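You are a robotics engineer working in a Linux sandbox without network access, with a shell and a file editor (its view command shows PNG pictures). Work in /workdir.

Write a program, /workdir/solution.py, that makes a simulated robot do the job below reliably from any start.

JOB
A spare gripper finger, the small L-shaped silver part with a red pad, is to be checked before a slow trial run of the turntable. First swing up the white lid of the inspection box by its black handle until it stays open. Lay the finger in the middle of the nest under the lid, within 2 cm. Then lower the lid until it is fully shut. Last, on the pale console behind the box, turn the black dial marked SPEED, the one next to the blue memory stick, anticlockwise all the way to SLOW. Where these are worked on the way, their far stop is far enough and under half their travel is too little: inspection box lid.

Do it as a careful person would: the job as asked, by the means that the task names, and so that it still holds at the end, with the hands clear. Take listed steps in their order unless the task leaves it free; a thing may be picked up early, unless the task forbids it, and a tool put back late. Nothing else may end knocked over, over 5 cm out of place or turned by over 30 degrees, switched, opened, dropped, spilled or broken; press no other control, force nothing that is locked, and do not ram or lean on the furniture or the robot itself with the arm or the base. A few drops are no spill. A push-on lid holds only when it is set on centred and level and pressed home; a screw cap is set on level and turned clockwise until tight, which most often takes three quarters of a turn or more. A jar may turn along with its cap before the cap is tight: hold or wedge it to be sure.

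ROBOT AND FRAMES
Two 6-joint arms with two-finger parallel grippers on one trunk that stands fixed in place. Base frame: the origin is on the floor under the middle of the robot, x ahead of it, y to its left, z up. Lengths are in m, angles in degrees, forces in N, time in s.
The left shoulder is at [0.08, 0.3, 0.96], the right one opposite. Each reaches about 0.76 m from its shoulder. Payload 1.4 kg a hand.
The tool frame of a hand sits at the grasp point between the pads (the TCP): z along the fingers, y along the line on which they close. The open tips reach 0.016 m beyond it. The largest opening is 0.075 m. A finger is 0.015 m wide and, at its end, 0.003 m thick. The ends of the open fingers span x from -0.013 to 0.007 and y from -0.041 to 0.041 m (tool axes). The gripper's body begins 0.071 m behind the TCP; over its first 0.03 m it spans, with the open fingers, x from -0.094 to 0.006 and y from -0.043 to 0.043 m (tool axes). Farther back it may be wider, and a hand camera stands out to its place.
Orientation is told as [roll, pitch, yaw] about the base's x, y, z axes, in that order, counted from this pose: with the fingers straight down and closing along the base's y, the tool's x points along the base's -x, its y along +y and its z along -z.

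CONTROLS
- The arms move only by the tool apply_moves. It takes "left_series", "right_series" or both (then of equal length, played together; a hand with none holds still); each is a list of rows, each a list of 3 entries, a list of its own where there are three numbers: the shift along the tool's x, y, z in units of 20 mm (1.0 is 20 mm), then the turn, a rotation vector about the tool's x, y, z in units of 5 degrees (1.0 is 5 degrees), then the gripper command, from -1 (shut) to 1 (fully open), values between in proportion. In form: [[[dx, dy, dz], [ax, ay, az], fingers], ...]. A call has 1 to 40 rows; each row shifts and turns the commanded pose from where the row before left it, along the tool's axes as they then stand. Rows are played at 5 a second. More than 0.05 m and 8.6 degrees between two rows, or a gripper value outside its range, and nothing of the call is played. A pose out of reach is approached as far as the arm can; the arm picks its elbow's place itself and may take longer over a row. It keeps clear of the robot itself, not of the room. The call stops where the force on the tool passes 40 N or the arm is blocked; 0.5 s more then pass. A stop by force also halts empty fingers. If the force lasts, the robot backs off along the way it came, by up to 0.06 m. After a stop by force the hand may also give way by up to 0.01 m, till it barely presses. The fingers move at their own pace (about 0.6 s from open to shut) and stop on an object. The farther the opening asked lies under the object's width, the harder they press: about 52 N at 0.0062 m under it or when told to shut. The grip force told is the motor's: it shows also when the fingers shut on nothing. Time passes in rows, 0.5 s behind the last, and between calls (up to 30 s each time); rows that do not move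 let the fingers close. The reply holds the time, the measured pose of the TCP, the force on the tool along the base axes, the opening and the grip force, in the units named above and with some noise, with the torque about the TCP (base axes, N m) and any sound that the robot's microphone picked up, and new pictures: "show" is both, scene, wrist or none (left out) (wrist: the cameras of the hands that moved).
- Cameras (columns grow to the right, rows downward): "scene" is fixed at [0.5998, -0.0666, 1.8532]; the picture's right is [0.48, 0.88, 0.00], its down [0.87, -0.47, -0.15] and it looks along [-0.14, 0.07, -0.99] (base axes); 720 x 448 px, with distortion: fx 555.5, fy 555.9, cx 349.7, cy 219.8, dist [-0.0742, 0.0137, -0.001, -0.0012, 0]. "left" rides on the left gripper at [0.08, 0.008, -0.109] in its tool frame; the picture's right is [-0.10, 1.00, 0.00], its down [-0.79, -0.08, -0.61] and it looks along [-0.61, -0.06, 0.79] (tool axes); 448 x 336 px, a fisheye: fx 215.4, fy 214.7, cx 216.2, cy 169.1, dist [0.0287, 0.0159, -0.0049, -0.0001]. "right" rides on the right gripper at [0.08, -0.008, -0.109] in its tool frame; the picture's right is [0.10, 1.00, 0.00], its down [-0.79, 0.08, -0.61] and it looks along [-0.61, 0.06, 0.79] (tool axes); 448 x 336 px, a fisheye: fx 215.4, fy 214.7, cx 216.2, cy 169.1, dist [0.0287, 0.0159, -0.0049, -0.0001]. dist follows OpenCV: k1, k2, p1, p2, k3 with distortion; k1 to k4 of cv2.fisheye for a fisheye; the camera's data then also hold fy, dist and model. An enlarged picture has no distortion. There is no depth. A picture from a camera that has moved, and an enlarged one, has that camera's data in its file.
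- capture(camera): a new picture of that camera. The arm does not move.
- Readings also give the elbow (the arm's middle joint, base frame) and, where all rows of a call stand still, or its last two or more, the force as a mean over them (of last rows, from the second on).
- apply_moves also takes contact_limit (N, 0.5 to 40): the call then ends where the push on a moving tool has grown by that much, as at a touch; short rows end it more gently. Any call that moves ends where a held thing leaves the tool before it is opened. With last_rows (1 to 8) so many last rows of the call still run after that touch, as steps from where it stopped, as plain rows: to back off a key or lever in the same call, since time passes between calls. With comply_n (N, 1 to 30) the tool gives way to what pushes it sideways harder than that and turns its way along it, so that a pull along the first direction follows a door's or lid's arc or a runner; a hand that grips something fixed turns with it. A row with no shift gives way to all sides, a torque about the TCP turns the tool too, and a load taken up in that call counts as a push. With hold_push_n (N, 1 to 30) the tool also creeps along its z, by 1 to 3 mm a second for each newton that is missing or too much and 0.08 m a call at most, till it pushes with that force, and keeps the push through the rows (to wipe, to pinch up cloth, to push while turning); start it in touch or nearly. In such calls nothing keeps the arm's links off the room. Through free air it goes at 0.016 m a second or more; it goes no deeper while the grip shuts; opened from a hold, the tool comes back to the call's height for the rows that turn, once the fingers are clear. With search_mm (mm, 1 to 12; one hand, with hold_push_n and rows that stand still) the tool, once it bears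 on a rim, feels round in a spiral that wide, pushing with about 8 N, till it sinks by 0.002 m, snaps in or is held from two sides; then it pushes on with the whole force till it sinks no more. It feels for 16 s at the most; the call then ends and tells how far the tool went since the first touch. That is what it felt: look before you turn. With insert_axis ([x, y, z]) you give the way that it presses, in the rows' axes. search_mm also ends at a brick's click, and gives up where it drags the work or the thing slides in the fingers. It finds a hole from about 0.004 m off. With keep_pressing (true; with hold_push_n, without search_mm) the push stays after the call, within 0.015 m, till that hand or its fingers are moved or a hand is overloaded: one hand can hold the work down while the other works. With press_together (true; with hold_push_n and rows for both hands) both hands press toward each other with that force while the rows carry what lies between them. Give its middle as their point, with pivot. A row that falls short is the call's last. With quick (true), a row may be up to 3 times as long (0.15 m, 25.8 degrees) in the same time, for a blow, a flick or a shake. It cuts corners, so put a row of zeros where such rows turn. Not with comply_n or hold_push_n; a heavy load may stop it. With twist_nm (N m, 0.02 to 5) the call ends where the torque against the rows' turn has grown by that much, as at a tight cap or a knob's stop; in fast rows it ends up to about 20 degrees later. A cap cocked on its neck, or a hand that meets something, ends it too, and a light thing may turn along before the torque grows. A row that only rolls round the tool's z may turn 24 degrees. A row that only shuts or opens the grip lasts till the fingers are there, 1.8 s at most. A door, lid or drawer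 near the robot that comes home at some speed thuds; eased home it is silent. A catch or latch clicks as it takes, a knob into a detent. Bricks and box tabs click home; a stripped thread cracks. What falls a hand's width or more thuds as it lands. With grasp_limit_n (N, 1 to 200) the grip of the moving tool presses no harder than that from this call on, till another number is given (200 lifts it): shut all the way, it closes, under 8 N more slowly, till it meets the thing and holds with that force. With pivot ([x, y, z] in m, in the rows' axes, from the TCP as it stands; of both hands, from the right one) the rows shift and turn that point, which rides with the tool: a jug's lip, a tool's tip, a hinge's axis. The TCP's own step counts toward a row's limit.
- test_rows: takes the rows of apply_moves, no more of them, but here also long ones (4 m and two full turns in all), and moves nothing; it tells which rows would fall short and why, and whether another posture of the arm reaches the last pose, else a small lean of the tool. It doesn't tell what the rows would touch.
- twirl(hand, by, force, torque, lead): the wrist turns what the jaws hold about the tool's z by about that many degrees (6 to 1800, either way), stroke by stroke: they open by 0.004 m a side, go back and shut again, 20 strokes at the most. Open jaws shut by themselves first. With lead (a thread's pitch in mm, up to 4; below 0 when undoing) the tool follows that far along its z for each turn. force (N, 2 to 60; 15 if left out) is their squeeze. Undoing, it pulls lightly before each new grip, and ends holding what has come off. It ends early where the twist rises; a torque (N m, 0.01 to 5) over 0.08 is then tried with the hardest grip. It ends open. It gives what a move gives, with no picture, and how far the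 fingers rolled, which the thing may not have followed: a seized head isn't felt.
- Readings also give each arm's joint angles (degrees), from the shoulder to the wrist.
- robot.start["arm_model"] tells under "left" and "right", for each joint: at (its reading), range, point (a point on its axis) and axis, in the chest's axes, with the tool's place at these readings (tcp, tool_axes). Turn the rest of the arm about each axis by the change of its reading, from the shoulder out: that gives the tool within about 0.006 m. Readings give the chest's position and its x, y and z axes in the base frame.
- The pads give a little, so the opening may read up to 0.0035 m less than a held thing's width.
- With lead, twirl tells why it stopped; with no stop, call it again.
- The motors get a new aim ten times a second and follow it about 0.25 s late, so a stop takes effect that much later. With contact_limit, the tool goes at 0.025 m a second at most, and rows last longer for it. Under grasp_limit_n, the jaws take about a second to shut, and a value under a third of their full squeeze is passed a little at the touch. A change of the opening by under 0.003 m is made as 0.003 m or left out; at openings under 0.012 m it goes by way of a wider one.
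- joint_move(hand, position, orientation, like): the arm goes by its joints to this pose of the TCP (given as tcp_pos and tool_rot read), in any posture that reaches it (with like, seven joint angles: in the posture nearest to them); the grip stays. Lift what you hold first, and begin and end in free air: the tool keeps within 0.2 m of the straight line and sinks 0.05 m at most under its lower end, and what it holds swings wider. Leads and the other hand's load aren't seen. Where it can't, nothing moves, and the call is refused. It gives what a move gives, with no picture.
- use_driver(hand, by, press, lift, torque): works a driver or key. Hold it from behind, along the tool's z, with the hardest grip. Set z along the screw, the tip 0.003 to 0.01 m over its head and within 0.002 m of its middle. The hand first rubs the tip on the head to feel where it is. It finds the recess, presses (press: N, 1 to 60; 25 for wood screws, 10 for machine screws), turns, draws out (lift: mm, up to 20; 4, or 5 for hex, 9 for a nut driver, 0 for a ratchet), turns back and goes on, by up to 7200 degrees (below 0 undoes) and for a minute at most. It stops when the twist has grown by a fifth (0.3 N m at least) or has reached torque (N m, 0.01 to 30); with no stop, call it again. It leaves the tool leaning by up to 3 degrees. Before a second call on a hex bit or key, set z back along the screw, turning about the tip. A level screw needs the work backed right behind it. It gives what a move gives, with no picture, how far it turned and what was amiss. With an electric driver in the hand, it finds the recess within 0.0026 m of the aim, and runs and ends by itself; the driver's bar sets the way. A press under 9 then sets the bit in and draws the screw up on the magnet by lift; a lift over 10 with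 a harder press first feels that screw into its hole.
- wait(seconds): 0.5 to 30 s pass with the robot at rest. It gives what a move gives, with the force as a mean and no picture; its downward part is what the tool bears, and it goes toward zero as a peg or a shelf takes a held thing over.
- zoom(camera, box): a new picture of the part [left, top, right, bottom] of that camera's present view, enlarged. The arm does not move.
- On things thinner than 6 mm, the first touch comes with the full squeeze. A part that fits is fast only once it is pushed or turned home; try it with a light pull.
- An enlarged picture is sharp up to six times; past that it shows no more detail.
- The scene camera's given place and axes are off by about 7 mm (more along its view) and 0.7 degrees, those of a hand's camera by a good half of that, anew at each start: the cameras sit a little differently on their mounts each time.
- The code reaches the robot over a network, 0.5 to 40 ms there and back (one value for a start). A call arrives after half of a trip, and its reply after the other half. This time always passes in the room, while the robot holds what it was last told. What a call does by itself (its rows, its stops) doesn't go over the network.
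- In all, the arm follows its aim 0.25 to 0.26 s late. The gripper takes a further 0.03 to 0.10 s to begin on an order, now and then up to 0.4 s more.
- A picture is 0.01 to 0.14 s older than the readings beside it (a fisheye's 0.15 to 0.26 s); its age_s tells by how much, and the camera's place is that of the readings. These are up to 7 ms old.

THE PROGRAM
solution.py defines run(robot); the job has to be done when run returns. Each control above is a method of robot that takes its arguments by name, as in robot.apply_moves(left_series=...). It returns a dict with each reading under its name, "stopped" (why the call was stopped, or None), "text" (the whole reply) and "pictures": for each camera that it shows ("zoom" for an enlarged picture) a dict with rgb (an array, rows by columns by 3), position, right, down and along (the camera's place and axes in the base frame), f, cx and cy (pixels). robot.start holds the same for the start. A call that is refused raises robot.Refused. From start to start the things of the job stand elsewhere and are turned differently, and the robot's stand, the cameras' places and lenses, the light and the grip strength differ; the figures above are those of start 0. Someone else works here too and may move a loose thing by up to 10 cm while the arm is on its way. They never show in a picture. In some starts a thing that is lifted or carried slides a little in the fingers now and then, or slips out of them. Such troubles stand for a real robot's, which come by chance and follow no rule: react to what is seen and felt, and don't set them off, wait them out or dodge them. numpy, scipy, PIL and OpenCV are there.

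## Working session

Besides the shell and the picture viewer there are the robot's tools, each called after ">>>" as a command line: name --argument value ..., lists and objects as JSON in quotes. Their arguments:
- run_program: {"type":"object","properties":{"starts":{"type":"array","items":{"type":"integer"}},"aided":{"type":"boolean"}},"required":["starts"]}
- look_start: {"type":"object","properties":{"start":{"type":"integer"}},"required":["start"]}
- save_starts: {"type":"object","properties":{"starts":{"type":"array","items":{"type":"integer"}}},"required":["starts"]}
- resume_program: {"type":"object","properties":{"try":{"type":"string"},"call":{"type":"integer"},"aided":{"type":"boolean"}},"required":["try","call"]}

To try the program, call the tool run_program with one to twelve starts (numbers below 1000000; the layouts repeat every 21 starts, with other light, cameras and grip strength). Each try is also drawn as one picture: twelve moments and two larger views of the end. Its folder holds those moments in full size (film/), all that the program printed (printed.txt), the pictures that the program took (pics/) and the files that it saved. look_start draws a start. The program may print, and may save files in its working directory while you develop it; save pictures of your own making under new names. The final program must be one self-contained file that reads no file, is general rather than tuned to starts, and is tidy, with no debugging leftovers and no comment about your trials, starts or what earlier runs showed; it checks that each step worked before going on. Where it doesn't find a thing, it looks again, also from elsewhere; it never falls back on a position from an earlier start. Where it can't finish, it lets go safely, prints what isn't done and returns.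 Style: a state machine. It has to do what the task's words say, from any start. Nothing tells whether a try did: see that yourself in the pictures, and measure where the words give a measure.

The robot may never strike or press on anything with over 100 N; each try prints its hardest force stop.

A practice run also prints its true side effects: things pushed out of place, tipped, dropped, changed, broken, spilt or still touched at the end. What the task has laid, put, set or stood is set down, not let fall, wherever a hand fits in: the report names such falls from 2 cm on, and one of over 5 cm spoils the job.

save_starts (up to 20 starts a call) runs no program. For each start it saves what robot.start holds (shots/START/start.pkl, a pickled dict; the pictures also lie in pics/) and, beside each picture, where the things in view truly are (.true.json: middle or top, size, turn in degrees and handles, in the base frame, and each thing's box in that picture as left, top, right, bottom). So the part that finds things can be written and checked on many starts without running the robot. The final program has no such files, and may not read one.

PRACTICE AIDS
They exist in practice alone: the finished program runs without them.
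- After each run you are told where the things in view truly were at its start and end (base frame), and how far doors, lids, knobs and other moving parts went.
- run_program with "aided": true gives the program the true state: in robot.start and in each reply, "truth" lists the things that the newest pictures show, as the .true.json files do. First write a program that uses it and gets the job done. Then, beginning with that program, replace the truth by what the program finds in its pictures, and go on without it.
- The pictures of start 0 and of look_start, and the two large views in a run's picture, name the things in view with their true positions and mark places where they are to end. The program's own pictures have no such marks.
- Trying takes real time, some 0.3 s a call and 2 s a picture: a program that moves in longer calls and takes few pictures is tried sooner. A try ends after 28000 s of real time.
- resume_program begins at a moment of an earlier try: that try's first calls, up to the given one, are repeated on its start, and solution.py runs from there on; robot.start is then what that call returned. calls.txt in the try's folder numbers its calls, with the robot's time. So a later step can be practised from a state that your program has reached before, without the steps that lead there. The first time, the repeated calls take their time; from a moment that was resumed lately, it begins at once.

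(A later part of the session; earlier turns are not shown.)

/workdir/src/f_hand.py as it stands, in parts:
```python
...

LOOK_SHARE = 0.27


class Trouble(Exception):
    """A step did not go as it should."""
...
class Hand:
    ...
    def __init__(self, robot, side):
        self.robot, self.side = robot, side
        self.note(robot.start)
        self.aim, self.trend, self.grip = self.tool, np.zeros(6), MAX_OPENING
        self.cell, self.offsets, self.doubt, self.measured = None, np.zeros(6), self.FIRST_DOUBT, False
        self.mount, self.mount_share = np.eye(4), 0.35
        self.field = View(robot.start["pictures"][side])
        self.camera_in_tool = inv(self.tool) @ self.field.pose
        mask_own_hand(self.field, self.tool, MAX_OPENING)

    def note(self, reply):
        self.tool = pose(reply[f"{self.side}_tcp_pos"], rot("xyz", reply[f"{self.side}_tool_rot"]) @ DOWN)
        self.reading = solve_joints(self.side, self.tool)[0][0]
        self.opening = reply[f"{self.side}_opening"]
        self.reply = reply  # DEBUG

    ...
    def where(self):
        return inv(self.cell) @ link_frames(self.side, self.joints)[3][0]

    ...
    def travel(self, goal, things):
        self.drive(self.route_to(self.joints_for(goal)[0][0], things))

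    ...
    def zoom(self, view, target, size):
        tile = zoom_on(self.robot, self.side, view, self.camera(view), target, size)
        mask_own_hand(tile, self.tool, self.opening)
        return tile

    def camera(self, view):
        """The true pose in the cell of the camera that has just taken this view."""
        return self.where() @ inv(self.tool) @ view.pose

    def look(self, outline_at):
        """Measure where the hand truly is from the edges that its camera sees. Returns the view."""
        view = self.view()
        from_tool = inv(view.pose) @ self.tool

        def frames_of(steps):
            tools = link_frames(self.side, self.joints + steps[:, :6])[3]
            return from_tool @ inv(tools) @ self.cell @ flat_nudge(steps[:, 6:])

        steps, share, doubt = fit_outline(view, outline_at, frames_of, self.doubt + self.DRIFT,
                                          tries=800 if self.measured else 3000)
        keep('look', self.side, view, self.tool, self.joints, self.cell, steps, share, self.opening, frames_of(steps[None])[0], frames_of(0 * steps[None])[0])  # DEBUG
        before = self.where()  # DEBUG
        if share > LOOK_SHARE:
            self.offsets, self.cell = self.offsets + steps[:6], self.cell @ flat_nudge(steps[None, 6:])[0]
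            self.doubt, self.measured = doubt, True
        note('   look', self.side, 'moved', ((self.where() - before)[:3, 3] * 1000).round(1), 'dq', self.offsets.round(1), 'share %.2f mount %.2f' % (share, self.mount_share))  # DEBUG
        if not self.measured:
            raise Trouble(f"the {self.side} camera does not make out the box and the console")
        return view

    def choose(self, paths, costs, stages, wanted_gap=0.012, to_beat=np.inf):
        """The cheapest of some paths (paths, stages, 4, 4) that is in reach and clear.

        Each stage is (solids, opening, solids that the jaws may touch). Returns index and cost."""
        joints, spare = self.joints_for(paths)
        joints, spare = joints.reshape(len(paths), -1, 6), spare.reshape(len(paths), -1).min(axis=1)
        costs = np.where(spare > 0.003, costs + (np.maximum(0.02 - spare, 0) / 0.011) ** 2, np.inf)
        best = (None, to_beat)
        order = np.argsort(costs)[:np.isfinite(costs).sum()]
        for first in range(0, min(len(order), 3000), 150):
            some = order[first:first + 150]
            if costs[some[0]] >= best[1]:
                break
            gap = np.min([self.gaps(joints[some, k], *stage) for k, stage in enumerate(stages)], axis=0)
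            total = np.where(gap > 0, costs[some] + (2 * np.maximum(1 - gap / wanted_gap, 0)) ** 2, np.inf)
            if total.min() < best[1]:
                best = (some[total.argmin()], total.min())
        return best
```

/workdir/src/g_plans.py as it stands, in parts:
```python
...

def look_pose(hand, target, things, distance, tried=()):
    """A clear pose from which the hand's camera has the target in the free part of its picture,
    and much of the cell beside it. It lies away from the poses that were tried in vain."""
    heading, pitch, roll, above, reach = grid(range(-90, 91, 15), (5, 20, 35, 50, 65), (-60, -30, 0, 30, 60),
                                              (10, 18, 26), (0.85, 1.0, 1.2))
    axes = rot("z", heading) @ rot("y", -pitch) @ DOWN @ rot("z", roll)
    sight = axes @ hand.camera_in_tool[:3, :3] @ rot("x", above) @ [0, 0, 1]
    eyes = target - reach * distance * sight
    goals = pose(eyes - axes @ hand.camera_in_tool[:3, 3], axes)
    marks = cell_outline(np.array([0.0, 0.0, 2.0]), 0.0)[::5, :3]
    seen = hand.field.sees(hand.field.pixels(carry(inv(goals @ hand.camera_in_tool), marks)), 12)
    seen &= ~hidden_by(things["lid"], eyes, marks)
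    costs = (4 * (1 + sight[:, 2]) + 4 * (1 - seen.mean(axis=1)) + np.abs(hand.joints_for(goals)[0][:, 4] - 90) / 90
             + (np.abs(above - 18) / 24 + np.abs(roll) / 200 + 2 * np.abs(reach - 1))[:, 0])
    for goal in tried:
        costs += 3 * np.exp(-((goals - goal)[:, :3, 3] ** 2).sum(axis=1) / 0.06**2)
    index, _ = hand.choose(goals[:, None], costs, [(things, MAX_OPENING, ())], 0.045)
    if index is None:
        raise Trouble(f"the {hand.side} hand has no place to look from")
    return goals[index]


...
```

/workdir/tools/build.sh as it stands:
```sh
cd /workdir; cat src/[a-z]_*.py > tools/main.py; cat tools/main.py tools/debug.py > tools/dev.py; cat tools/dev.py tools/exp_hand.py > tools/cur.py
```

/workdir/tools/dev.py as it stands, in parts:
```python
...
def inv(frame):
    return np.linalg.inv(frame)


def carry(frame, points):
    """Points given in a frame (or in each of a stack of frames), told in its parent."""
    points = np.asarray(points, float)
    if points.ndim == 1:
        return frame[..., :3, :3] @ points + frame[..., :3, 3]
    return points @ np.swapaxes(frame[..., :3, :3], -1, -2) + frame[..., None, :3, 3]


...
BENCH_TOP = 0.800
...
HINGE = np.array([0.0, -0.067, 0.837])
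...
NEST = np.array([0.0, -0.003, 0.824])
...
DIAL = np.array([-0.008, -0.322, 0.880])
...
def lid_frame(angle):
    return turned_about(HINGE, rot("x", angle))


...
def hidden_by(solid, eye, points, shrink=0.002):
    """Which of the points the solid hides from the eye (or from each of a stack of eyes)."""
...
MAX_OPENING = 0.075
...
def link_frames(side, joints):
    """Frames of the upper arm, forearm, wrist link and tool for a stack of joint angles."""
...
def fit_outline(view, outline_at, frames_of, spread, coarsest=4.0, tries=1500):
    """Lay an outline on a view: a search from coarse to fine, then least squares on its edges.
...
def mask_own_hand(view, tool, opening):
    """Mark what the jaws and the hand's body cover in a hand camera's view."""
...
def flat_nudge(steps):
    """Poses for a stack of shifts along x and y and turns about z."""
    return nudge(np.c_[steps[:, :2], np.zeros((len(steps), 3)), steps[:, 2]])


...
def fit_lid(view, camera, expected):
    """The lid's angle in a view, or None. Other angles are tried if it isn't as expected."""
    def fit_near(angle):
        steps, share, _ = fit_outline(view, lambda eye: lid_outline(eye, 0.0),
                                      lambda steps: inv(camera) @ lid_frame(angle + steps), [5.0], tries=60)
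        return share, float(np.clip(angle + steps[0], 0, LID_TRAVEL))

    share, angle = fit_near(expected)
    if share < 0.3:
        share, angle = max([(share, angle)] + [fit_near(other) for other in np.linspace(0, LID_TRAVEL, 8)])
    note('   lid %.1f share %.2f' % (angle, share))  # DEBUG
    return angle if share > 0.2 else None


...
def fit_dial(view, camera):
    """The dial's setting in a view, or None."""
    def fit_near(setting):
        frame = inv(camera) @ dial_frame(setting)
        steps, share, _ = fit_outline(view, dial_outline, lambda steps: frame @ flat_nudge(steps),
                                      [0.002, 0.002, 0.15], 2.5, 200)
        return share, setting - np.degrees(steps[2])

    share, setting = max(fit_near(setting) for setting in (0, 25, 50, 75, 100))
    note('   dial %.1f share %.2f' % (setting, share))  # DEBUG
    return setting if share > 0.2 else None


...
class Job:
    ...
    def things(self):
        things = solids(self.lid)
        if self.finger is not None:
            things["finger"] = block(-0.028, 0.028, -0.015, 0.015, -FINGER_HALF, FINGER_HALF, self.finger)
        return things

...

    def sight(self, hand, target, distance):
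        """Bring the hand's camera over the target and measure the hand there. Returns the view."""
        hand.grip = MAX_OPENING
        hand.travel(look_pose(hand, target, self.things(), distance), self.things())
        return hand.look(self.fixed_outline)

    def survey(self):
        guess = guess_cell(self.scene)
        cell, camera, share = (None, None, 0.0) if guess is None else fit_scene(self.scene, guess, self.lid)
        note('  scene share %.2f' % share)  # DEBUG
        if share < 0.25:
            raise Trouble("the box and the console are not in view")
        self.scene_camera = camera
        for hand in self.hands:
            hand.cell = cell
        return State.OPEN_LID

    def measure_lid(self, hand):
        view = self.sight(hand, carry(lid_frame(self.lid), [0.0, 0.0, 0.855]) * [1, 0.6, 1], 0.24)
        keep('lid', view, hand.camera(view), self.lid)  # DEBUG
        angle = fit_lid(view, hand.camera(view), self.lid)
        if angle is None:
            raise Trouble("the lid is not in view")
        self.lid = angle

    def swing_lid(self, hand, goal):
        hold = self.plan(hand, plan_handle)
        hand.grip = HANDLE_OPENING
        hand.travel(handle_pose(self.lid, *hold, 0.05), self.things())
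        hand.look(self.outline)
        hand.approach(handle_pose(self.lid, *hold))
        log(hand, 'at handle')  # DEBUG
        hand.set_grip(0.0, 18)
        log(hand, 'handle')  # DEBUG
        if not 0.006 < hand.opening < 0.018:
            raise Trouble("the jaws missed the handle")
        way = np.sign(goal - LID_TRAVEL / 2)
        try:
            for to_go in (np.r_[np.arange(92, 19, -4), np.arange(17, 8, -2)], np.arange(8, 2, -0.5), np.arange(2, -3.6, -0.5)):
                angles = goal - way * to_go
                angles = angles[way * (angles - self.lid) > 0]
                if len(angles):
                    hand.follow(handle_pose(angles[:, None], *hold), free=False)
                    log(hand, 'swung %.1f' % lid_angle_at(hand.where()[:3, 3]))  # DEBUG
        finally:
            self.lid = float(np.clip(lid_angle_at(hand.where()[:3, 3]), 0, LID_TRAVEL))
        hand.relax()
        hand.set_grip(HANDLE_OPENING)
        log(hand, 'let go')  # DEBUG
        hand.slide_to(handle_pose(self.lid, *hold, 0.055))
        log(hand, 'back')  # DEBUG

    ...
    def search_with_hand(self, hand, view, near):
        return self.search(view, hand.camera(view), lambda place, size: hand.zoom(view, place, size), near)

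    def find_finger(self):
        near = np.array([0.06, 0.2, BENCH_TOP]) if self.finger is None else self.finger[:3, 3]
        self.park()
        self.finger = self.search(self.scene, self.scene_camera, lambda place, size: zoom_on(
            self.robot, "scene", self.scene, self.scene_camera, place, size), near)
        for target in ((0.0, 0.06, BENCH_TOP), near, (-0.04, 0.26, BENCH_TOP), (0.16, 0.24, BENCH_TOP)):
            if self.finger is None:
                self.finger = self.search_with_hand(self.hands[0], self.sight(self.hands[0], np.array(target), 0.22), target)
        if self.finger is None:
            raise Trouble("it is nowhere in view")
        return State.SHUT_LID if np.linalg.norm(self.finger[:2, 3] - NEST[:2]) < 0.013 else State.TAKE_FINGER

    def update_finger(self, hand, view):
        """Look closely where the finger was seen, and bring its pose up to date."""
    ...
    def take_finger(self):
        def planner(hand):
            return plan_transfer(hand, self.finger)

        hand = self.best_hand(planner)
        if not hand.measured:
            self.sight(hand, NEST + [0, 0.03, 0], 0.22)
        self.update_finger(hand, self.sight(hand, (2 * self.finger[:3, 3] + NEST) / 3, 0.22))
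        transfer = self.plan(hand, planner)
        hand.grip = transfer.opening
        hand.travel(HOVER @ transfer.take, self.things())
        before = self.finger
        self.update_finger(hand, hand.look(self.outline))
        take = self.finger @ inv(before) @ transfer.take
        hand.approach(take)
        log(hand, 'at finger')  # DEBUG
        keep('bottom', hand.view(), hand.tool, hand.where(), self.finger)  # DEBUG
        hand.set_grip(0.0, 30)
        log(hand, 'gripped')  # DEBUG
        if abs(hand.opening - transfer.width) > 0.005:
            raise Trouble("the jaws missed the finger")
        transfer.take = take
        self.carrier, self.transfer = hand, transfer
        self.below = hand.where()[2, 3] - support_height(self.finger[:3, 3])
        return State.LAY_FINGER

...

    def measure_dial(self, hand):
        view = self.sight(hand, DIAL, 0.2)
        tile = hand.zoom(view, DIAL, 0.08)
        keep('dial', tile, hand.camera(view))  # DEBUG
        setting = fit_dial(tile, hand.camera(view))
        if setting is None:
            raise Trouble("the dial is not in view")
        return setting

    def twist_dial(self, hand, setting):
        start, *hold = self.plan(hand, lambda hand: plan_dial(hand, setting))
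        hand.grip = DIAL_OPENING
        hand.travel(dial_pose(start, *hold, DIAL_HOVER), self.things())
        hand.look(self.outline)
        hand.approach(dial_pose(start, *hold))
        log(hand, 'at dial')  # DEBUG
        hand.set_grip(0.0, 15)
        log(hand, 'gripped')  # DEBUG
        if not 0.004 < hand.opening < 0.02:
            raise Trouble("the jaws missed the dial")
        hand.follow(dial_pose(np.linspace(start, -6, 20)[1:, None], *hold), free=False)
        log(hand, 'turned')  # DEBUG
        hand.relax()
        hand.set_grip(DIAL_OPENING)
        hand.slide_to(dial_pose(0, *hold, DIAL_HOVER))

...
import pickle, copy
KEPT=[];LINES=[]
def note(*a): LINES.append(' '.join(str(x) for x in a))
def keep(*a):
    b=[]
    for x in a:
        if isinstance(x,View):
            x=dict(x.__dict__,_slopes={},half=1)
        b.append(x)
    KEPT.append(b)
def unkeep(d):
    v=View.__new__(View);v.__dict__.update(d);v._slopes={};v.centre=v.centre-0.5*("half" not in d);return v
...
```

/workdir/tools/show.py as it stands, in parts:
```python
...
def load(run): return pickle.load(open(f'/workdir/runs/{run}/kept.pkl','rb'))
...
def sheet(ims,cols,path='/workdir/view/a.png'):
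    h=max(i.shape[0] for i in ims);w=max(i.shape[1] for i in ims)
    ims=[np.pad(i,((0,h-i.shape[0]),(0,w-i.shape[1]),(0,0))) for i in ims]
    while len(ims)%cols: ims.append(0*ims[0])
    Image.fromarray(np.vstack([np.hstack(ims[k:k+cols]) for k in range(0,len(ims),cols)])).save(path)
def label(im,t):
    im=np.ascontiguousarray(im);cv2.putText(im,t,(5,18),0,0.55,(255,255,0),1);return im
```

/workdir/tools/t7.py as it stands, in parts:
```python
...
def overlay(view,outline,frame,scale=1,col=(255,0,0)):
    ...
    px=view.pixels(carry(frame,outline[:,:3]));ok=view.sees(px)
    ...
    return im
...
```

View /workdir/view/a.png

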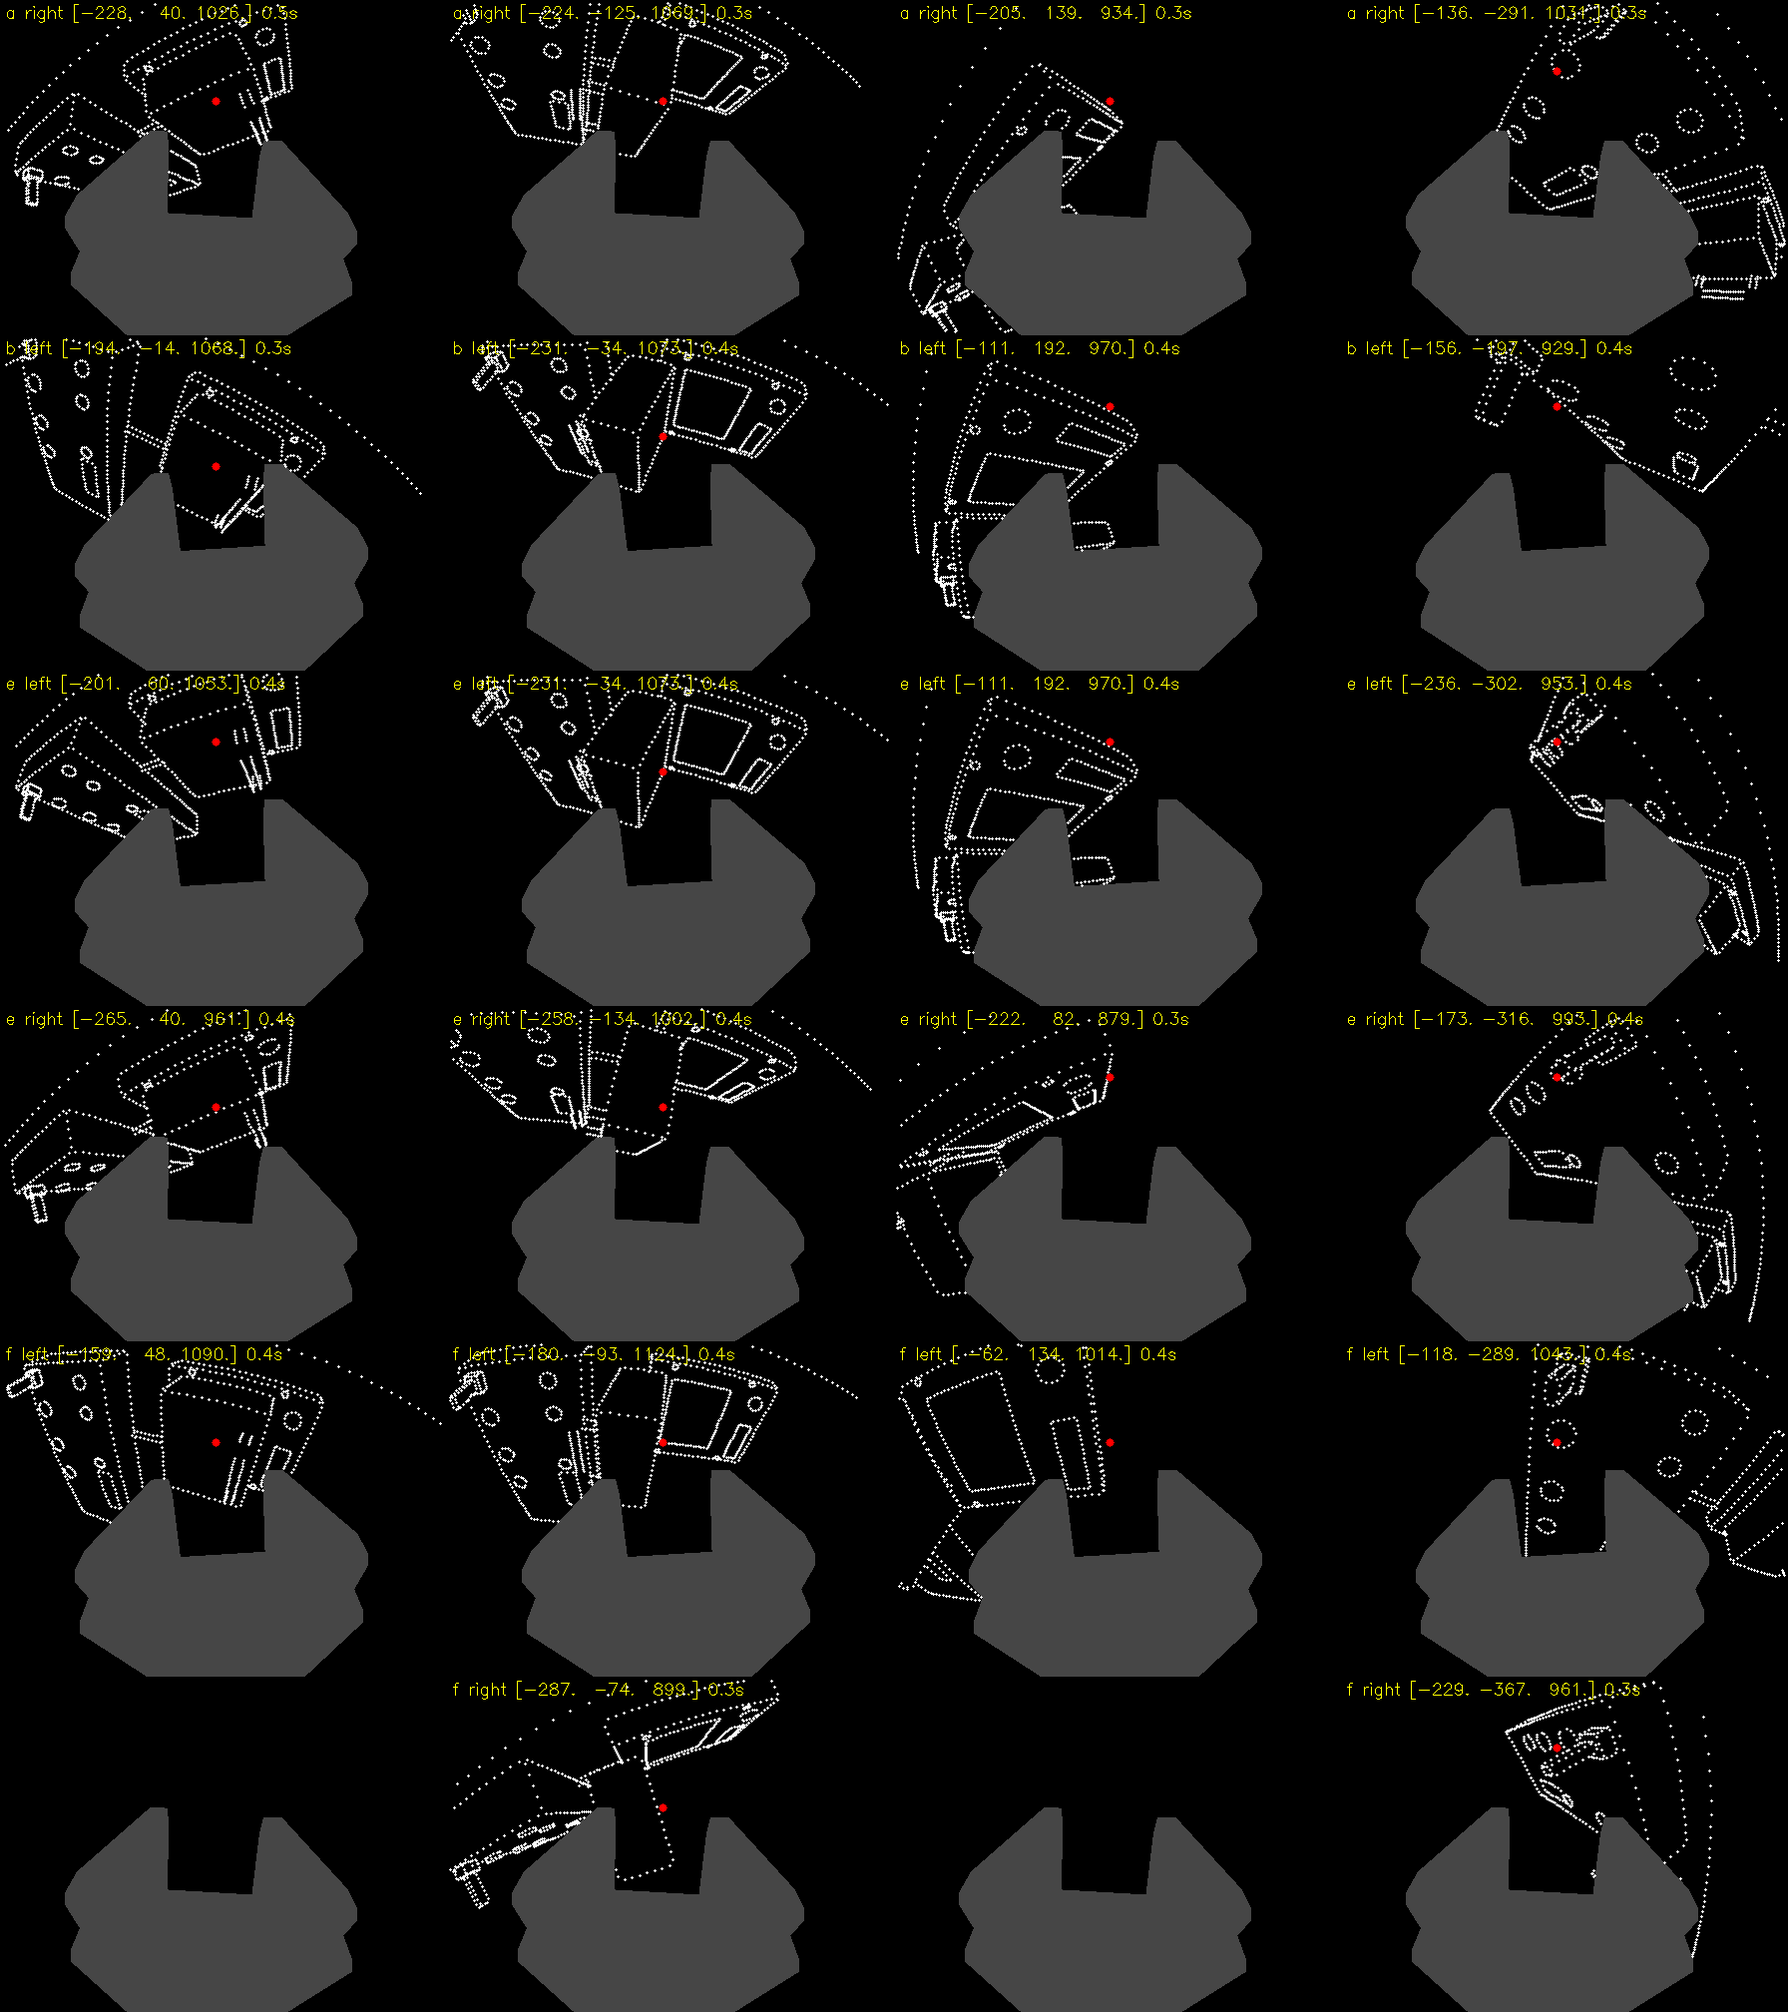

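```bash
cd /workdir && python3 - <<'EOF'
p='src/g_plans.py';s=open(p).read()
s=s.replace('def look_pose(hand, target, things, distance, tried=()):','def look_pose(hand, target, things, distance):')
s=s.replace('''    for goal in tried:
        costs += 3 * np.exp(-((goals - goal)[:, :3, 3] ** 2).sum(axis=1) / 0.06**2)
''','''    costs += 2 * sum(hidden_by(things[name], eyes, [target], -0.012)[:, 0] for name in ("stick", "lid"))
    for goal in hand.looked_in_vain:
        costs += 3 * np.exp(-((goals - goal)[:, :3, 3] ** 2).sum(axis=1) / 0.06**2)
''')
s=s.replace('It lies away from the poses that were tried in vain.','It lies away from where the hand has looked in vain.')
open(p,'w').write(s)

p='src/f_hand.py';s=open(p).read()
a=s.index('    def look(self, outline_at):');b=s.index('    def choose(')
s=s[:a]+'''    def measure(self, view, outline_at, thorough=False):
        """Correct the offsets by the edges in the view just taken, and tell whether that worked.
        A thorough measurement starts afresh if the view does not agree with the earlier ones."""
        from_tool = inv(view.pose) @ self.tool

        def frames_of(steps):
            tools = link_frames(self.side, self.joints + steps[:, :6])[3]
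            return from_tool @ inv(tools) @ self.cell @ flat_nudge(steps[:, 6:])

        fits = [fit_outline(view, outline_at, frames_of, self.doubt + self.DRIFT, tries=800)]
        if thorough and (not self.measured or fits[0][1] < SURE_SHARE):
            fits.append(fit_outline(view, outline_at, frames_of, self.FIRST_DOUBT, tries=3000))
        steps, share, doubt = fits[-1] if fits[-1][1] > fits[0][1] + 0.04 * self.measured else fits[0]
        keep('look', self.side, view, self.tool, self.joints, self.cell, steps, share, self.opening, frames_of(steps[None])[0], frames_of(0 * steps[None])[0], outline_at(inv(frames_of(steps[None])[0])[:3, 3]))  # DEBUG
        before = self.where()  # DEBUG
        if share > LOOK_SHARE:
            self.offsets, self.cell = self.offsets + steps[:6], self.cell @ flat_nudge(steps[None, 6:])[0]
            self.doubt, self.measured = doubt, True
        note('   look', self.side, 'moved', ((self.where() - before)[:3, 3] * 1000).round(1), 'dq', self.offsets.round(1), 'share', [round(float(f[1]), 2) for f in fits], 'mount %.2f' % self.mount_share)  # DEBUG
        return share > LOOK_SHARE

    def look(self, outline_at):
        view = self.view()
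        self.measure(view, outline_at)
        return view

'''+s[b:]
s=s.replace('LOOK_SHARE = 0.27\n','LOOK_SHARE, SURE_SHARE = 0.26, 0.34  # of an outline, that has to be found\n')
s=s.replace('''        mask_own_hand(self.field, self.tool, MAX_OPENING)
''','''        mask_own_hand(self.field, self.tool, MAX_OPENING)
        self.looked_in_vain = []
''')
open(p,'w').write(s)

p='src/h_job.py';s=open(p).read()
a=s.index('    def sight(');b=s.index('    def survey(')
s=s[:a]+'''    def inspect(self, hand, target, distance, finder, places=3):
        """Bring the hand's camera over the target and measure the hand there, from one place after
        another, until the finder makes something of the view. Returns that, or None."""
        hand.grip = MAX_OPENING
        for _ in range(places):
            goal = look_pose(hand, target, self.things(), distance)
            hand.travel(goal, self.things())
            view = hand.view()
            found = finder(view) if hand.measure(view, self.fixed_outline, thorough=True) else None
            if found is not None:
                return found
            hand.looked_in_vain.append(goal)
        return None

    def calibrate(self, hand):
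        """Measure a hand at the box, where there is most to see, before it works elsewhere."""
        if not hand.measured and self.inspect(hand, HINGE, 0.24, lambda view: view) is None:
            raise Trouble(f"the {hand.side} camera does not make out the box")

'''+s[b:]
a=s.index('    def measure_lid(');b=s.index('    def swing_lid(')
s=s[:a]+'''    def measure_lid(self, hand):
        target = carry(lid_frame(self.lid), [0.0, 0.0, 0.855])
        angle = self.inspect(hand, target, 0.22, lambda view: fit_lid(view, hand.camera(view), self.lid))
        if angle is None:
            raise Trouble("the lid is not in view")
        self.lid = angle

'''+s[b:]
s=s.replace("np.arange(8, 2, -0.5), np.arange(2, -3.6, -0.5)):","np.arange(8, 4, -0.5), np.arange(4, -3.1, -0.25)):")
s=s.replace('''        for target in ((0.0, 0.06, BENCH_TOP), near, (-0.04, 0.26, BENCH_TOP), (0.16, 0.24, BENCH_TOP)):
            if self.finger is None:
                self.finger = self.search_with_hand(self.hands[0], self.sight(self.hands[0], np.array(target), 0.22), target)
''','''        hand = self.hands[0]
        for target in (near, (0.0, 0.06, BENCH_TOP), (-0.04, 0.26, BENCH_TOP), (0.16, 0.24, BENCH_TOP)):
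            if self.finger is None:
                self.calibrate(hand)
                self.finger = self.inspect(hand, np.array(target), 0.22, lambda view: self.search_with_hand(hand, view, target), 1)
''')
s=s.replace('''        if not hand.measured:
            self.sight(hand, NEST + [0, 0.03, 0], 0.22)
        self.update_finger(hand, self.sight(hand, (2 * self.finger[:3, 3] + NEST) / 3, 0.22))
''','''        self.calibrate(hand)
''')
a=s.index('    def measure_dial(');b=s.index('    def twist_dial(')
s=s[:a]+'''    def measure_dial(self, hand):
        setting = self.inspect(hand, DIAL, 0.2, lambda view: fit_dial(hand.zoom(view, DIAL, 0.08), hand.camera(view)))
        if setting is None:
            raise Trouble("the dial is not in view")
        return setting

'''+s[b:]
open(p,'w').write(s)
p='src/e_find.py';s=open(p).read()
s=s.replace('''    note('   dial %.1f share %.2f' % (setting, share))  # DEBUG
''','''    note('   dial %.1f share %.2f' % (setting, share))  # DEBUG
    keep('dial', view, camera, setting, share)  # DEBUG
''')
s=s.replace('''    note('   lid %.1f share %.2f' % (angle, share))  # DEBUG
''','''    note('   lid %.1f share %.2f' % (angle, share))  # DEBUG
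    keep('lid', view, camera, angle, share)  # DEBUG
''')
open(p,'w').write(s)
p='tools/debug.py';s=open(p).read()
s=s.replace("KEPT=[];LINES=[]","KEPT=[];LINES=[];np.set_printoptions(suppress=True,linewidth=200)")
open(p,'w').write(s)
EOF
sh tools/build.sh; cp tools/dev.py solution.py; python3 -c "import solution"
cat > tools/looks.py <<'EOF'
from show import *
ims=[]
for arg in sys.argv[1:]:
    run,sel=arg.split(':');sel=[int(a) for a in sel.split(',')]
    L=[k for k in load(run) if k[0]=='look']
    for n in sel:
        k=L[n];ims.append(label(overlay(unkeep(k[2]),k[11],k[9],2)[:480],'%s %d %s %.2f'%(run,n,k[1],k[7])))
sheet(ims,2)
EOF
```

```text
(no output)
```

>>> run_program --starts '[206,210,224,226,213,215]'

```text
start 206: the program ran to its end; ended at 228 s after 88 calls; force stops 0; side effects: none; picture: runs/016_start206/film.png
truly, at the start (base frame, m): inspection box lid middle [0.37, 0.535, 0.874], turned to -0.0 degrees (shut 0.0, open 95.0); gripper finger middle [0.354, 0.723, 0.808], turned -45.0 degrees; speed dial middle [0.593, 0.301, 0.872], turned to 50.0 degrees (shut 0.0, open 100.0); check button middle [0.274, 0.561, 0.831], slid to -0.0 (shut 0.0, open 0.003); socket screw middle [0.408, 0.684, 0.805], turned 113.0 degrees; socket screw middle [0.46, 0.641, 0.805], turned -67.0 degrees; iron plate middle [0.502, 0.742, 0.816], turned -139.0 degrees; save button middle [0.476, 0.342, 0.863], slid to -0.0 (shut 0.0, open 0.003); reset button middle [0.513, 0.378, 0.863], slid to -0.0 (shut 0.0, open 0.003); iron plate middle [0.587, 0.636, 0.816], turned -133.0 degrees; home button middle [0.549, 0.415, 0.863], slid to -0.0 (shut 0.0, open 0.003); start button middle [0.586, 0.452, 0.863], slid to -0.0 (shut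 0.0, open 0.003)
truly, at the end (base frame, m): inspection box lid middle [0.37, 0.535, 0.874], turned to -0.0 degrees (shut 0.0, open 95.0); inspection box nest top [0.373, 0.532, 0.824], turned -135.0 degrees; speed dial middle [0.593, 0.301, 0.872], turned to -0.0 degrees (shut 0.0, open 100.0); save button middle [0.476, 0.342, 0.863], slid to -0.0 (shut 0.0, open 0.003); reset button middle [0.513, 0.378, 0.863], slid to -0.0 (shut 0.0, open 0.003); memory stick middle [0.549, 0.257, 0.89], turned -135.0 degrees; check button middle [0.274, 0.561, 0.831], slid to -0.0 (shut 0.0, open 0.003); home button middle [0.549, 0.415, 0.863], slid to -0.0 (shut 0.0, open 0.003); start button middle [0.586, 0.452, 0.863], slid to -0.0 (shut 0.0, open 0.003); direction dial middle [0.651, 0.359, 0.872], turned to 0.0 degrees (shut 0.0, open 90.0); socket screw middle [0.46, 0.641, 0.805], turned -67.0 degrees; socket screw middle [0.408, 0.684, 0.805], turned 114.0 degrees; mode dial middle [0.705, 0.414, 0.872], turned to 0.0 degrees (shut 0.0, open 90.0)
truly, parts that move: inspection box lid turns from 0 (shut) to 95 (open) degrees: -0 at the start, -0 to 95 on the way, -0 at the end; speed dial turns from 0 (shut) to 100 (open) degrees: 50 at the start, -0 to 51.5 on the way, -0 at the end; check button slides from 0 (shut) to 3 (open) mm: -0 at the start, -0 to -0 on the way, -0 at the end; save button slides from 0 (shut) to 3 (open) mm: -0 at the start, -0 to -0 on the way, -0 at the end; reset button slides from 0 (shut) to 3 (open) mm: -0 at the start, -0 to -0 on the way, -0 at the end; home button slides from 0 (shut) to 3 (open) mm: -0 at the start, -0 to -0 on the way, -0 at the end; start button slides from 0 (shut) to 3 (open) mm: -0 at the start, -0 to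 -0 on the way, -0 at the end; direction dial turns from 0 (shut) to 90 (open) degrees: 0 at the start, 0 to 0 on the way, 0 at the end

start 210: the program ran to its end; ended at 217 s after 84 calls; force stops 0; side effects: none; picture: runs/016_start210/film.png
truly, at the start (base frame, m): inspection box lid middle [0.59, 0.016, 0.874], turned to -0.0 degrees (shut 0.0, open 95.0); gripper finger middle [0.698, 0.267, 0.808], turned -90.0 degrees; speed dial middle [0.582, -0.306, 0.872], turned to 50.0 degrees (shut 0.0, open 100.0); memory stick middle [0.52, -0.306, 0.89], turned -180.0 degrees; save button middle [0.528, -0.195, 0.863], slid to -0.0 (shut 0.0, open 0.003); check button middle [0.54, 0.103, 0.831], slid to -0.0 (shut 0.0, open 0.003); reset button middle [0.58, -0.195, 0.863], slid to -0.0 (shut 0.0, open 0.003); home button middle [0.632, -0.195, 0.863], slid to -0.0 (shut 0.0, open 0.003); direction dial middle [0.664, -0.306, 0.872], turned to 0.0 degrees (shut 0.0, open 90.0); socket screw middle [0.722, 0.095, 0.805], turned 68.0 degrees; start button middle [0.684, -0.195, 0.863], slid to -0.0 (shut 0.0, open 0.003); mode dial middle [0.741, -0.306, 0.872], turned to 0.0 degrees (shut 0.0, open 90.0); socket screw middle [0.728, 0.028, 0.805], turned -112.0 degrees
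truly, at the end (base frame, m): inspection box lid middle [0.59, 0.016, 0.874], turned to -0.0 degrees (shut 0.0, open 95.0); gripper finger middle [0.591, 0.014, 0.832], turned -161.0 degrees; inspection box nest top [0.59, 0.013, 0.824], turned -180.0 degrees; speed dial middle [0.582, -0.306, 0.872], turned to -0.0 degrees (shut 0.0, open 100.0); memory stick middle [0.52, -0.306, 0.89], turned -180.0 degrees; save button middle [0.528, -0.195, 0.863], slid to -0.0 (shut 0.0, open 0.003); reset button middle [0.58, -0.195, 0.863], slid to -0.0 (shut 0.0, open 0.003); check button middle [0.54, 0.103, 0.831], slid to -0.0 (shut 0.0, open 0.003); home button middle [0.632, -0.195, 0.863], slid to -0.0 (shut 0.0, open 0.003); direction dial middle [0.664, -0.306, 0.872], turned to 0.0 degrees (shut 0.0, open 90.0); start button middle [0.684, -0.195, 0.863], slid to -0.0 (shut 0.0, open 0.003)
truly, parts that move: inspection box lid turns from 0 (shut) to 95 (open) degrees: -0 at the start, -0 to 93.1 on the way, -0 at the end; speed dial turns from 0 (shut) to 100 (open) degrees: 50 at the start, -0 to 50 on the way, -0 at the end; save button slides from 0 (shut) to 3 (open) mm: -0 at the start, -0 to -0 on the way, -0 at the end; check button slides from 0 (shut) to 3 (open) mm: -0 at the start, -0 to -0 on the way, -0 at the end; reset button slides from 0 (shut) to 3 (open) mm: -0 at the start, -0 to -0 on the way, -0 at the end; home button slides from 0 (shut) to 3 (open) mm: -0 at the start, -0 to -0 on the way, -0 at the end; direction dial turns from 0 (shut) to 90 (open) degrees: 0 at the start, 0 to 0 on the way, 0 at the end; start button slides from 0 (shut) to 3 (open) mm: -0 at the start, -0 to -0 on the way, -0 at the end

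start 224: the program ran to its end; ended at 277 s after 99 calls; force stops 0; side effects: none; picture: runs/016_start224/film.png
truly, at the start (base frame, m): inspection box lid middle [0.59, 0.116, 0.874], turned to -0.0 degrees (shut 0.0, open 95.0); gripper finger middle [0.735, 0.292, 0.808], turned -90.0 degrees; speed dial middle [0.582, -0.206, 0.872], turned to 50.0 degrees (shut 0.0, open 100.0); check button middle [0.54, 0.203, 0.831], slid to -0.0 (shut 0.0, open 0.003); memory stick middle [0.52, -0.206, 0.89], turned -180.0 degrees; save button middle [0.528, -0.095, 0.863], slid to -0.0 (shut 0.0, open 0.003); reset button middle [0.58, -0.095, 0.863], slid to -0.0 (shut 0.0, open 0.003); socket screw middle [0.722, 0.195, 0.805], turned 68.0 degrees; direction dial middle [0.664, -0.206, 0.872], turned to 0.0 degrees (shut 0.0, open 90.0); socket screw middle [0.728, 0.128, 0.805], turned -112.0 degrees; home button middle [0.632, -0.095, 0.863], slid to -0.0 (shut 0.0, open 0.003); start button middle [0.684, -0.095, 0.863], slid to -0.0 (shut 0.0, open 0.003); mode dial middle [0.741, -0.206, 0.872], turned to 0.0 degrees (shut 0.0, open 90.0)
truly, at the end (base frame, m): inspection box lid middle [0.59, 0.116, 0.874], turned to -0.0 degrees (shut 0.0, open 95.0); gripper finger middle [0.584, 0.108, 0.832], turned -168.0 degrees; inspection box nest top [0.59, 0.113, 0.824], turned -180.0 degrees; speed dial middle [0.582, -0.206, 0.872], turned to -0.0 degrees (shut 0.0, open 100.0); home button middle [0.632, -0.095, 0.863], slid to -0.0 (shut 0.0, open 0.003); start button middle [0.684, -0.095, 0.863], slid to -0.0 (shut 0.0, open 0.003); check button middle [0.54, 0.203, 0.831], slid to -0.0 (shut 0.0, open 0.003); socket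 screw middle [0.728, 0.128, 0.805], turned -112.0 degrees; reset button middle [0.58, -0.095, 0.863], slid to -0.0 (shut 0.0, open 0.003); socket screw middle [0.722, 0.195, 0.805], turned 68.0 degrees; iron plate middle [0.815, 0.035, 0.816], turned -178.0 degrees; iron plate middle [0.83, 0.17, 0.816], turned 176.0 degrees; emergency stop knob middle [0.864, -0.094, 0.891], slid to 0.0 (shut 0.0, open 0.008); direction dial middle [0.664, -0.206, 0.872], turned to 0.0 degrees (shut 0.0, open 90.0); memory stick middle [0.52, -0.206, 0.89], turned -180.0 degrees; mode dial middle [0.741, -0.206, 0.872], turned to 0.0 degrees (shut 0.0, open 90.0)
truly, parts that move: inspection box lid turns from 0 (shut) to 95 (open) degrees: -0 at the start, -0 to 92.7 on the way, -0 at the end; speed dial turns from 0 (shut) to 100 (open) degrees: 50 at the start, -0 to 50 on the way, -0 at the end; check button slides from 0 (shut) to 3 (open) mm: -0 at the start, -0 to -0 on the way, -0 at the end; save button slides from 0 (shut) to 3 (open) mm: -0 at the start, -0 to -0 on the way, -0 at the end; reset button slides from 0 (shut) to 3 (open) mm: -0 at the start, -0 to -0 on the way, -0 at the end; direction dial turns from 0 (shut) to 90 (open) degrees: 0 at the start, 0 to 0 on the way, 0 at the end; home button slides from 0 (shut) to 3 (open) mm: -0 at the start, -0 to -0 on the way, -0 at the end; start button slides from 0 (shut) to 3 (open) mm: -0 at the start, -0 to -0 on the way, -0 at the end
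Could not swing the lid open: something is in the right hand's way

start 226: the program ran to its end; ended at 241 s after 92 calls; force stops 0; side effects: none; picture: runs/016_start226/film.png
truly, at the start (base frame, m): inspection box lid middle [0.64, 0.116, 0.874], turned to -0.0 degrees (shut 0.0, open 95.0); gripper finger middle [0.642, 0.271, 0.808], turned -90.0 degrees; speed dial middle [0.632, -0.206, 0.872], turned to 50.0 degrees (shut 0.0, open 100.0); check button middle [0.59, 0.203, 0.831], slid to -0.0 (shut 0.0, open 0.003); memory stick middle [0.57, -0.206, 0.89], turned -180.0 degrees; save button middle [0.578, -0.095, 0.863], slid to -0.0 (shut 0.0, open 0.003); reset button middle [0.63, -0.095, 0.863], slid to -0.0 (shut 0.0, open 0.003); socket screw middle [0.772, 0.195, 0.805], turned 68.0 degrees; direction dial middle [0.714, -0.206, 0.872], turned to 0.0 degrees (shut 0.0, open 90.0); socket screw middle [0.778, 0.128, 0.805], turned -112.0 degrees; home button middle [0.682, -0.095, 0.863], slid to -0.0 (shut 0.0, open 0.003)
truly, at the end (base frame, m): inspection box lid middle [0.64, 0.116, 0.874], turned to -0.0 degrees (shut 0.0, open 95.0); speed dial middle [0.632, -0.206, 0.872], turned to 0.9 degrees (shut 0.0, open 100.0); memory stick middle [0.57, -0.206, 0.89], turned -180.0 degrees; check button middle [0.59, 0.203, 0.831], slid to -0.0 (shut 0.0, open 0.003); save button middle [0.578, -0.095, 0.863], slid to -0.0 (shut 0.0, open 0.003); reset button middle [0.63, -0.095, 0.863], slid to -0.0 (shut 0.0, open 0.003); direction dial middle [0.714, -0.206, 0.872], turned to 0.0 degrees (shut 0.0, open 90.0)
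truly, parts that move: inspection box lid turns from 0 (shut) to 95 (open) degrees: -0 at the start, -0 to 95 on the way, -0 at the end; speed dial turns from 0 (shut) to 100 (open) degrees: 50 at the start, -0 to 50 on the way, 0.9 at the end; check button slides from 0 (shut) to 3 (open) mm: -0 at the start, -0 to -0 on the way, -0 at the end; save button slides from 0 (shut) to 3 (open) mm: -0 at the start, -0 to -0 on the way, -0 at the end; reset button slides from 0 (shut) to 3 (open) mm: -0 at the start, -0 to -0 on the way, -0 at the end; direction dial turns from 0 (shut) to 90 (open) degrees: 0 at the start, 0 to 0 on the way, 0 at the end; home button slides from 0 (shut) to 3 (open) mm: -0 at the start, -0 to -0 on the way, -0 at the end; start button slides from 0 (shut) to 3 (open) mm: -0 at the start, -0 to -0 on the way, -0 at the end

start 213: the program ran to its end; ended at 220 s after 84 calls; force stops 0; side effects: none; picture: runs/016_start213/film.png
truly, at the start (base frame, m): inspection box lid middle [0.59, 0.066, 0.874], turned to -0.0 degrees (shut 0.0, open 95.0); gripper finger middle [0.591, 0.228, 0.808], turned -90.0 degrees; speed dial middle [0.582, -0.256, 0.872], turned to 50.0 degrees (shut 0.0, open 100.0); check button middle [0.54, 0.153, 0.831], slid to -0.0 (shut 0.0, open 0.003); memory stick middle [0.52, -0.256, 0.89], turned -180.0 degrees; save button middle [0.528, -0.145, 0.863], slid to -0.0 (shut 0.0, open 0.003); reset button middle [0.58, -0.145, 0.863], slid to -0.0 (shut 0.0, open 0.003); direction dial middle [0.664, -0.256, 0.872], turned to 0.0 degrees (shut 0.0, open 90.0); home button middle [0.632, -0.145, 0.863], slid to -0.0 (shut 0.0, open 0.003); socket screw middle [0.722, 0.145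, 0.805], turned 68.0 degrees; socket screw middle [0.728, 0.078, 0.805], turned -112.0 degrees; start button middle [0.684, -0.145, 0.863], slid to -0.0 (shut 0.0, open 0.003); mode dial middle [0.741, -0.256, 0.872], turned to 0.0 degrees (shut 0.0, open 90.0)
truly, at the end (base frame, m): inspection box lid middle [0.59, 0.066, 0.874], turned to -0.0 degrees (shut 0.0, open 95.0); gripper finger middle [0.595, 0.07, 0.832], turned -161.0 degrees; inspection box nest top [0.59, 0.063, 0.824], turned -180.0 degrees; speed dial middle [0.582, -0.256, 0.872], turned to -0.0 degrees (shut 0.0, open 100.0); memory stick middle [0.52, -0.256, 0.89], turned -180.0 degrees; save button middle [0.528, -0.145, 0.863], slid to -0.0 (shut 0.0, open 0.003); check button middle [0.54, 0.153, 0.831], slid to -0.0 (shut 0.0, open 0.003); reset button middle [0.58, -0.145, 0.863], slid to -0.0 (shut 0.0, open 0.003); direction dial middle [0.664, -0.256, 0.872], turned to 0.0 degrees (shut 0.0, open 90.0); home button middle [0.632, -0.145, 0.863], slid to -0.0 (shut 0.0, open 0.003); start button middle [0.684, -0.145, 0.863], slid to -0.0 (shut 0.0, open 0.003)
truly, parts that move: inspection box lid turns from 0 (shut) to 95 (open) degrees: -0 at the start, -0 to 95 on the way, -0 at the end; speed dial turns from 0 (shut) to 100 (open) degrees: 50 at the start, -0 to 50 on the way, -0 at the end; check button slides from 0 (shut) to 3 (open) mm: -0 at the start, -0 to -0 on the way, -0 at the end; save button slides from 0 (shut) to 3 (open) mm: -0 at the start, -0 to -0 on the way, -0 at the end; reset button slides from 0 (shut) to 3 (open) mm: -0 at the start, -0 to -0 on the way, -0 at the end; direction dial turns from 0 (shut) to 90 (open) degrees: 0 at the start, 0 to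 0 on the way, 0 at the end; home button slides from 0 (shut) to 3 (open) mm: -0 at the start, -0 to -0 on the way, -0 at the end; start button slides from 0 (shut) to 3 (open) mm: -0 at the start, -0 to -0 on the way, -0 at the end

start 215: the program ran to its end; ended at 223 s after 87 calls; force stops 0; side effects: none; picture: runs/016_start215/film.png
truly, at the start (base frame, m): inspection box lid middle [0.59, 0.066, 0.874], turned to -0.0 degrees (shut 0.0, open 95.0); gripper finger middle [0.716, 0.263, 0.808], turned -90.0 degrees; speed dial middle [0.582, -0.256, 0.872], turned to 50.0 degrees (shut 0.0, open 100.0); check button middle [0.54, 0.153, 0.831], slid to -0.0 (shut 0.0, open 0.003); memory stick middle [0.52, -0.256, 0.89], turned -180.0 degrees; save button middle [0.528, -0.145, 0.863], slid to -0.0 (shut 0.0, open 0.003); reset button middle [0.58, -0.145, 0.863], slid to -0.0 (shut 0.0, open 0.003); direction dial middle [0.664, -0.256, 0.872], turned to 0.0 degrees (shut 0.0, open 90.0); home button middle [0.632, -0.145, 0.863], slid to -0.0 (shut 0.0, open 0.003); socket screw middle [0.722, 0.145, 0.805], turned 68.0 degrees; socket screw middle [0.728, 0.078, 0.805], turned -112.0 degrees; start button middle [0.684, -0.145, 0.863], slid to -0.0 (shut 0.0, open 0.003); mode dial middle [0.741, -0.256, 0.872], turned to 0.0 degrees (shut 0.0, open 90.0)
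truly, at the end (base frame, m): inspection box lid middle [0.59, 0.066, 0.874], turned to -0.0 degrees (shut 0.0, open 95.0); gripper finger middle [0.591, 0.065, 0.832], turned -161.0 degrees; inspection box nest top [0.59, 0.063, 0.824], turned -180.0 degrees; speed dial middle [0.582, -0.256, 0.872], turned to -0.0 degrees (shut 0.0, open 100.0); memory stick middle [0.52, -0.256, 0.89], turned -180.0 degrees; save button middle [0.528, -0.145, 0.863], slid to -0.0 (shut 0.0, open 0.003); check button middle [0.54, 0.153, 0.831], slid to -0.0 (shut 0.0, open 0.003); reset button middle [0.58, -0.145, 0.863], slid to -0.0 (shut 0.0, open 0.003); home button middle [0.632, -0.145, 0.863], slid to -0.0 (shut 0.0, open 0.003); direction dial middle [0.664, -0.256, 0.872], turned to 0.0 degrees (shut 0.0, open 90.0); start button middle [0.684, -0.145, 0.863], slid to -0.0 (shut 0.0, open 0.003)
truly, parts that move: inspection box lid turns from 0 (shut) to 95 (open) degrees: -0 at the start, -0 to 95 on the way, -0 at the end; speed dial turns from 0 (shut) to 100 (open) degrees: 50 at the start, -0 to 50.6 on the way, -0 at the end; check button slides from 0 (shut) to 3 (open) mm: -0 at the start, -0 to -0 on the way, -0 at the end; save button slides from 0 (shut) to 3 (open) mm: -0 at the start, -0 to -0 on the way, -0 at the end; reset button slides from 0 (shut) to 3 (open) mm: -0 at the start, -0 to -0 on the way, -0 at the end; direction dial turns from 0 (shut) to 90 (open) degrees: 0 at the start, 0 to 0 on the way, 0 at the end; home button slides from 0 (shut) to 3 (open) mm: -0 at the start, -0 to -0 on the way, -0 at the end; start button slides from 0 (shut) to 3 (open) mm: -0 at the start, -0 to -0 on the way, -0 at the end
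```

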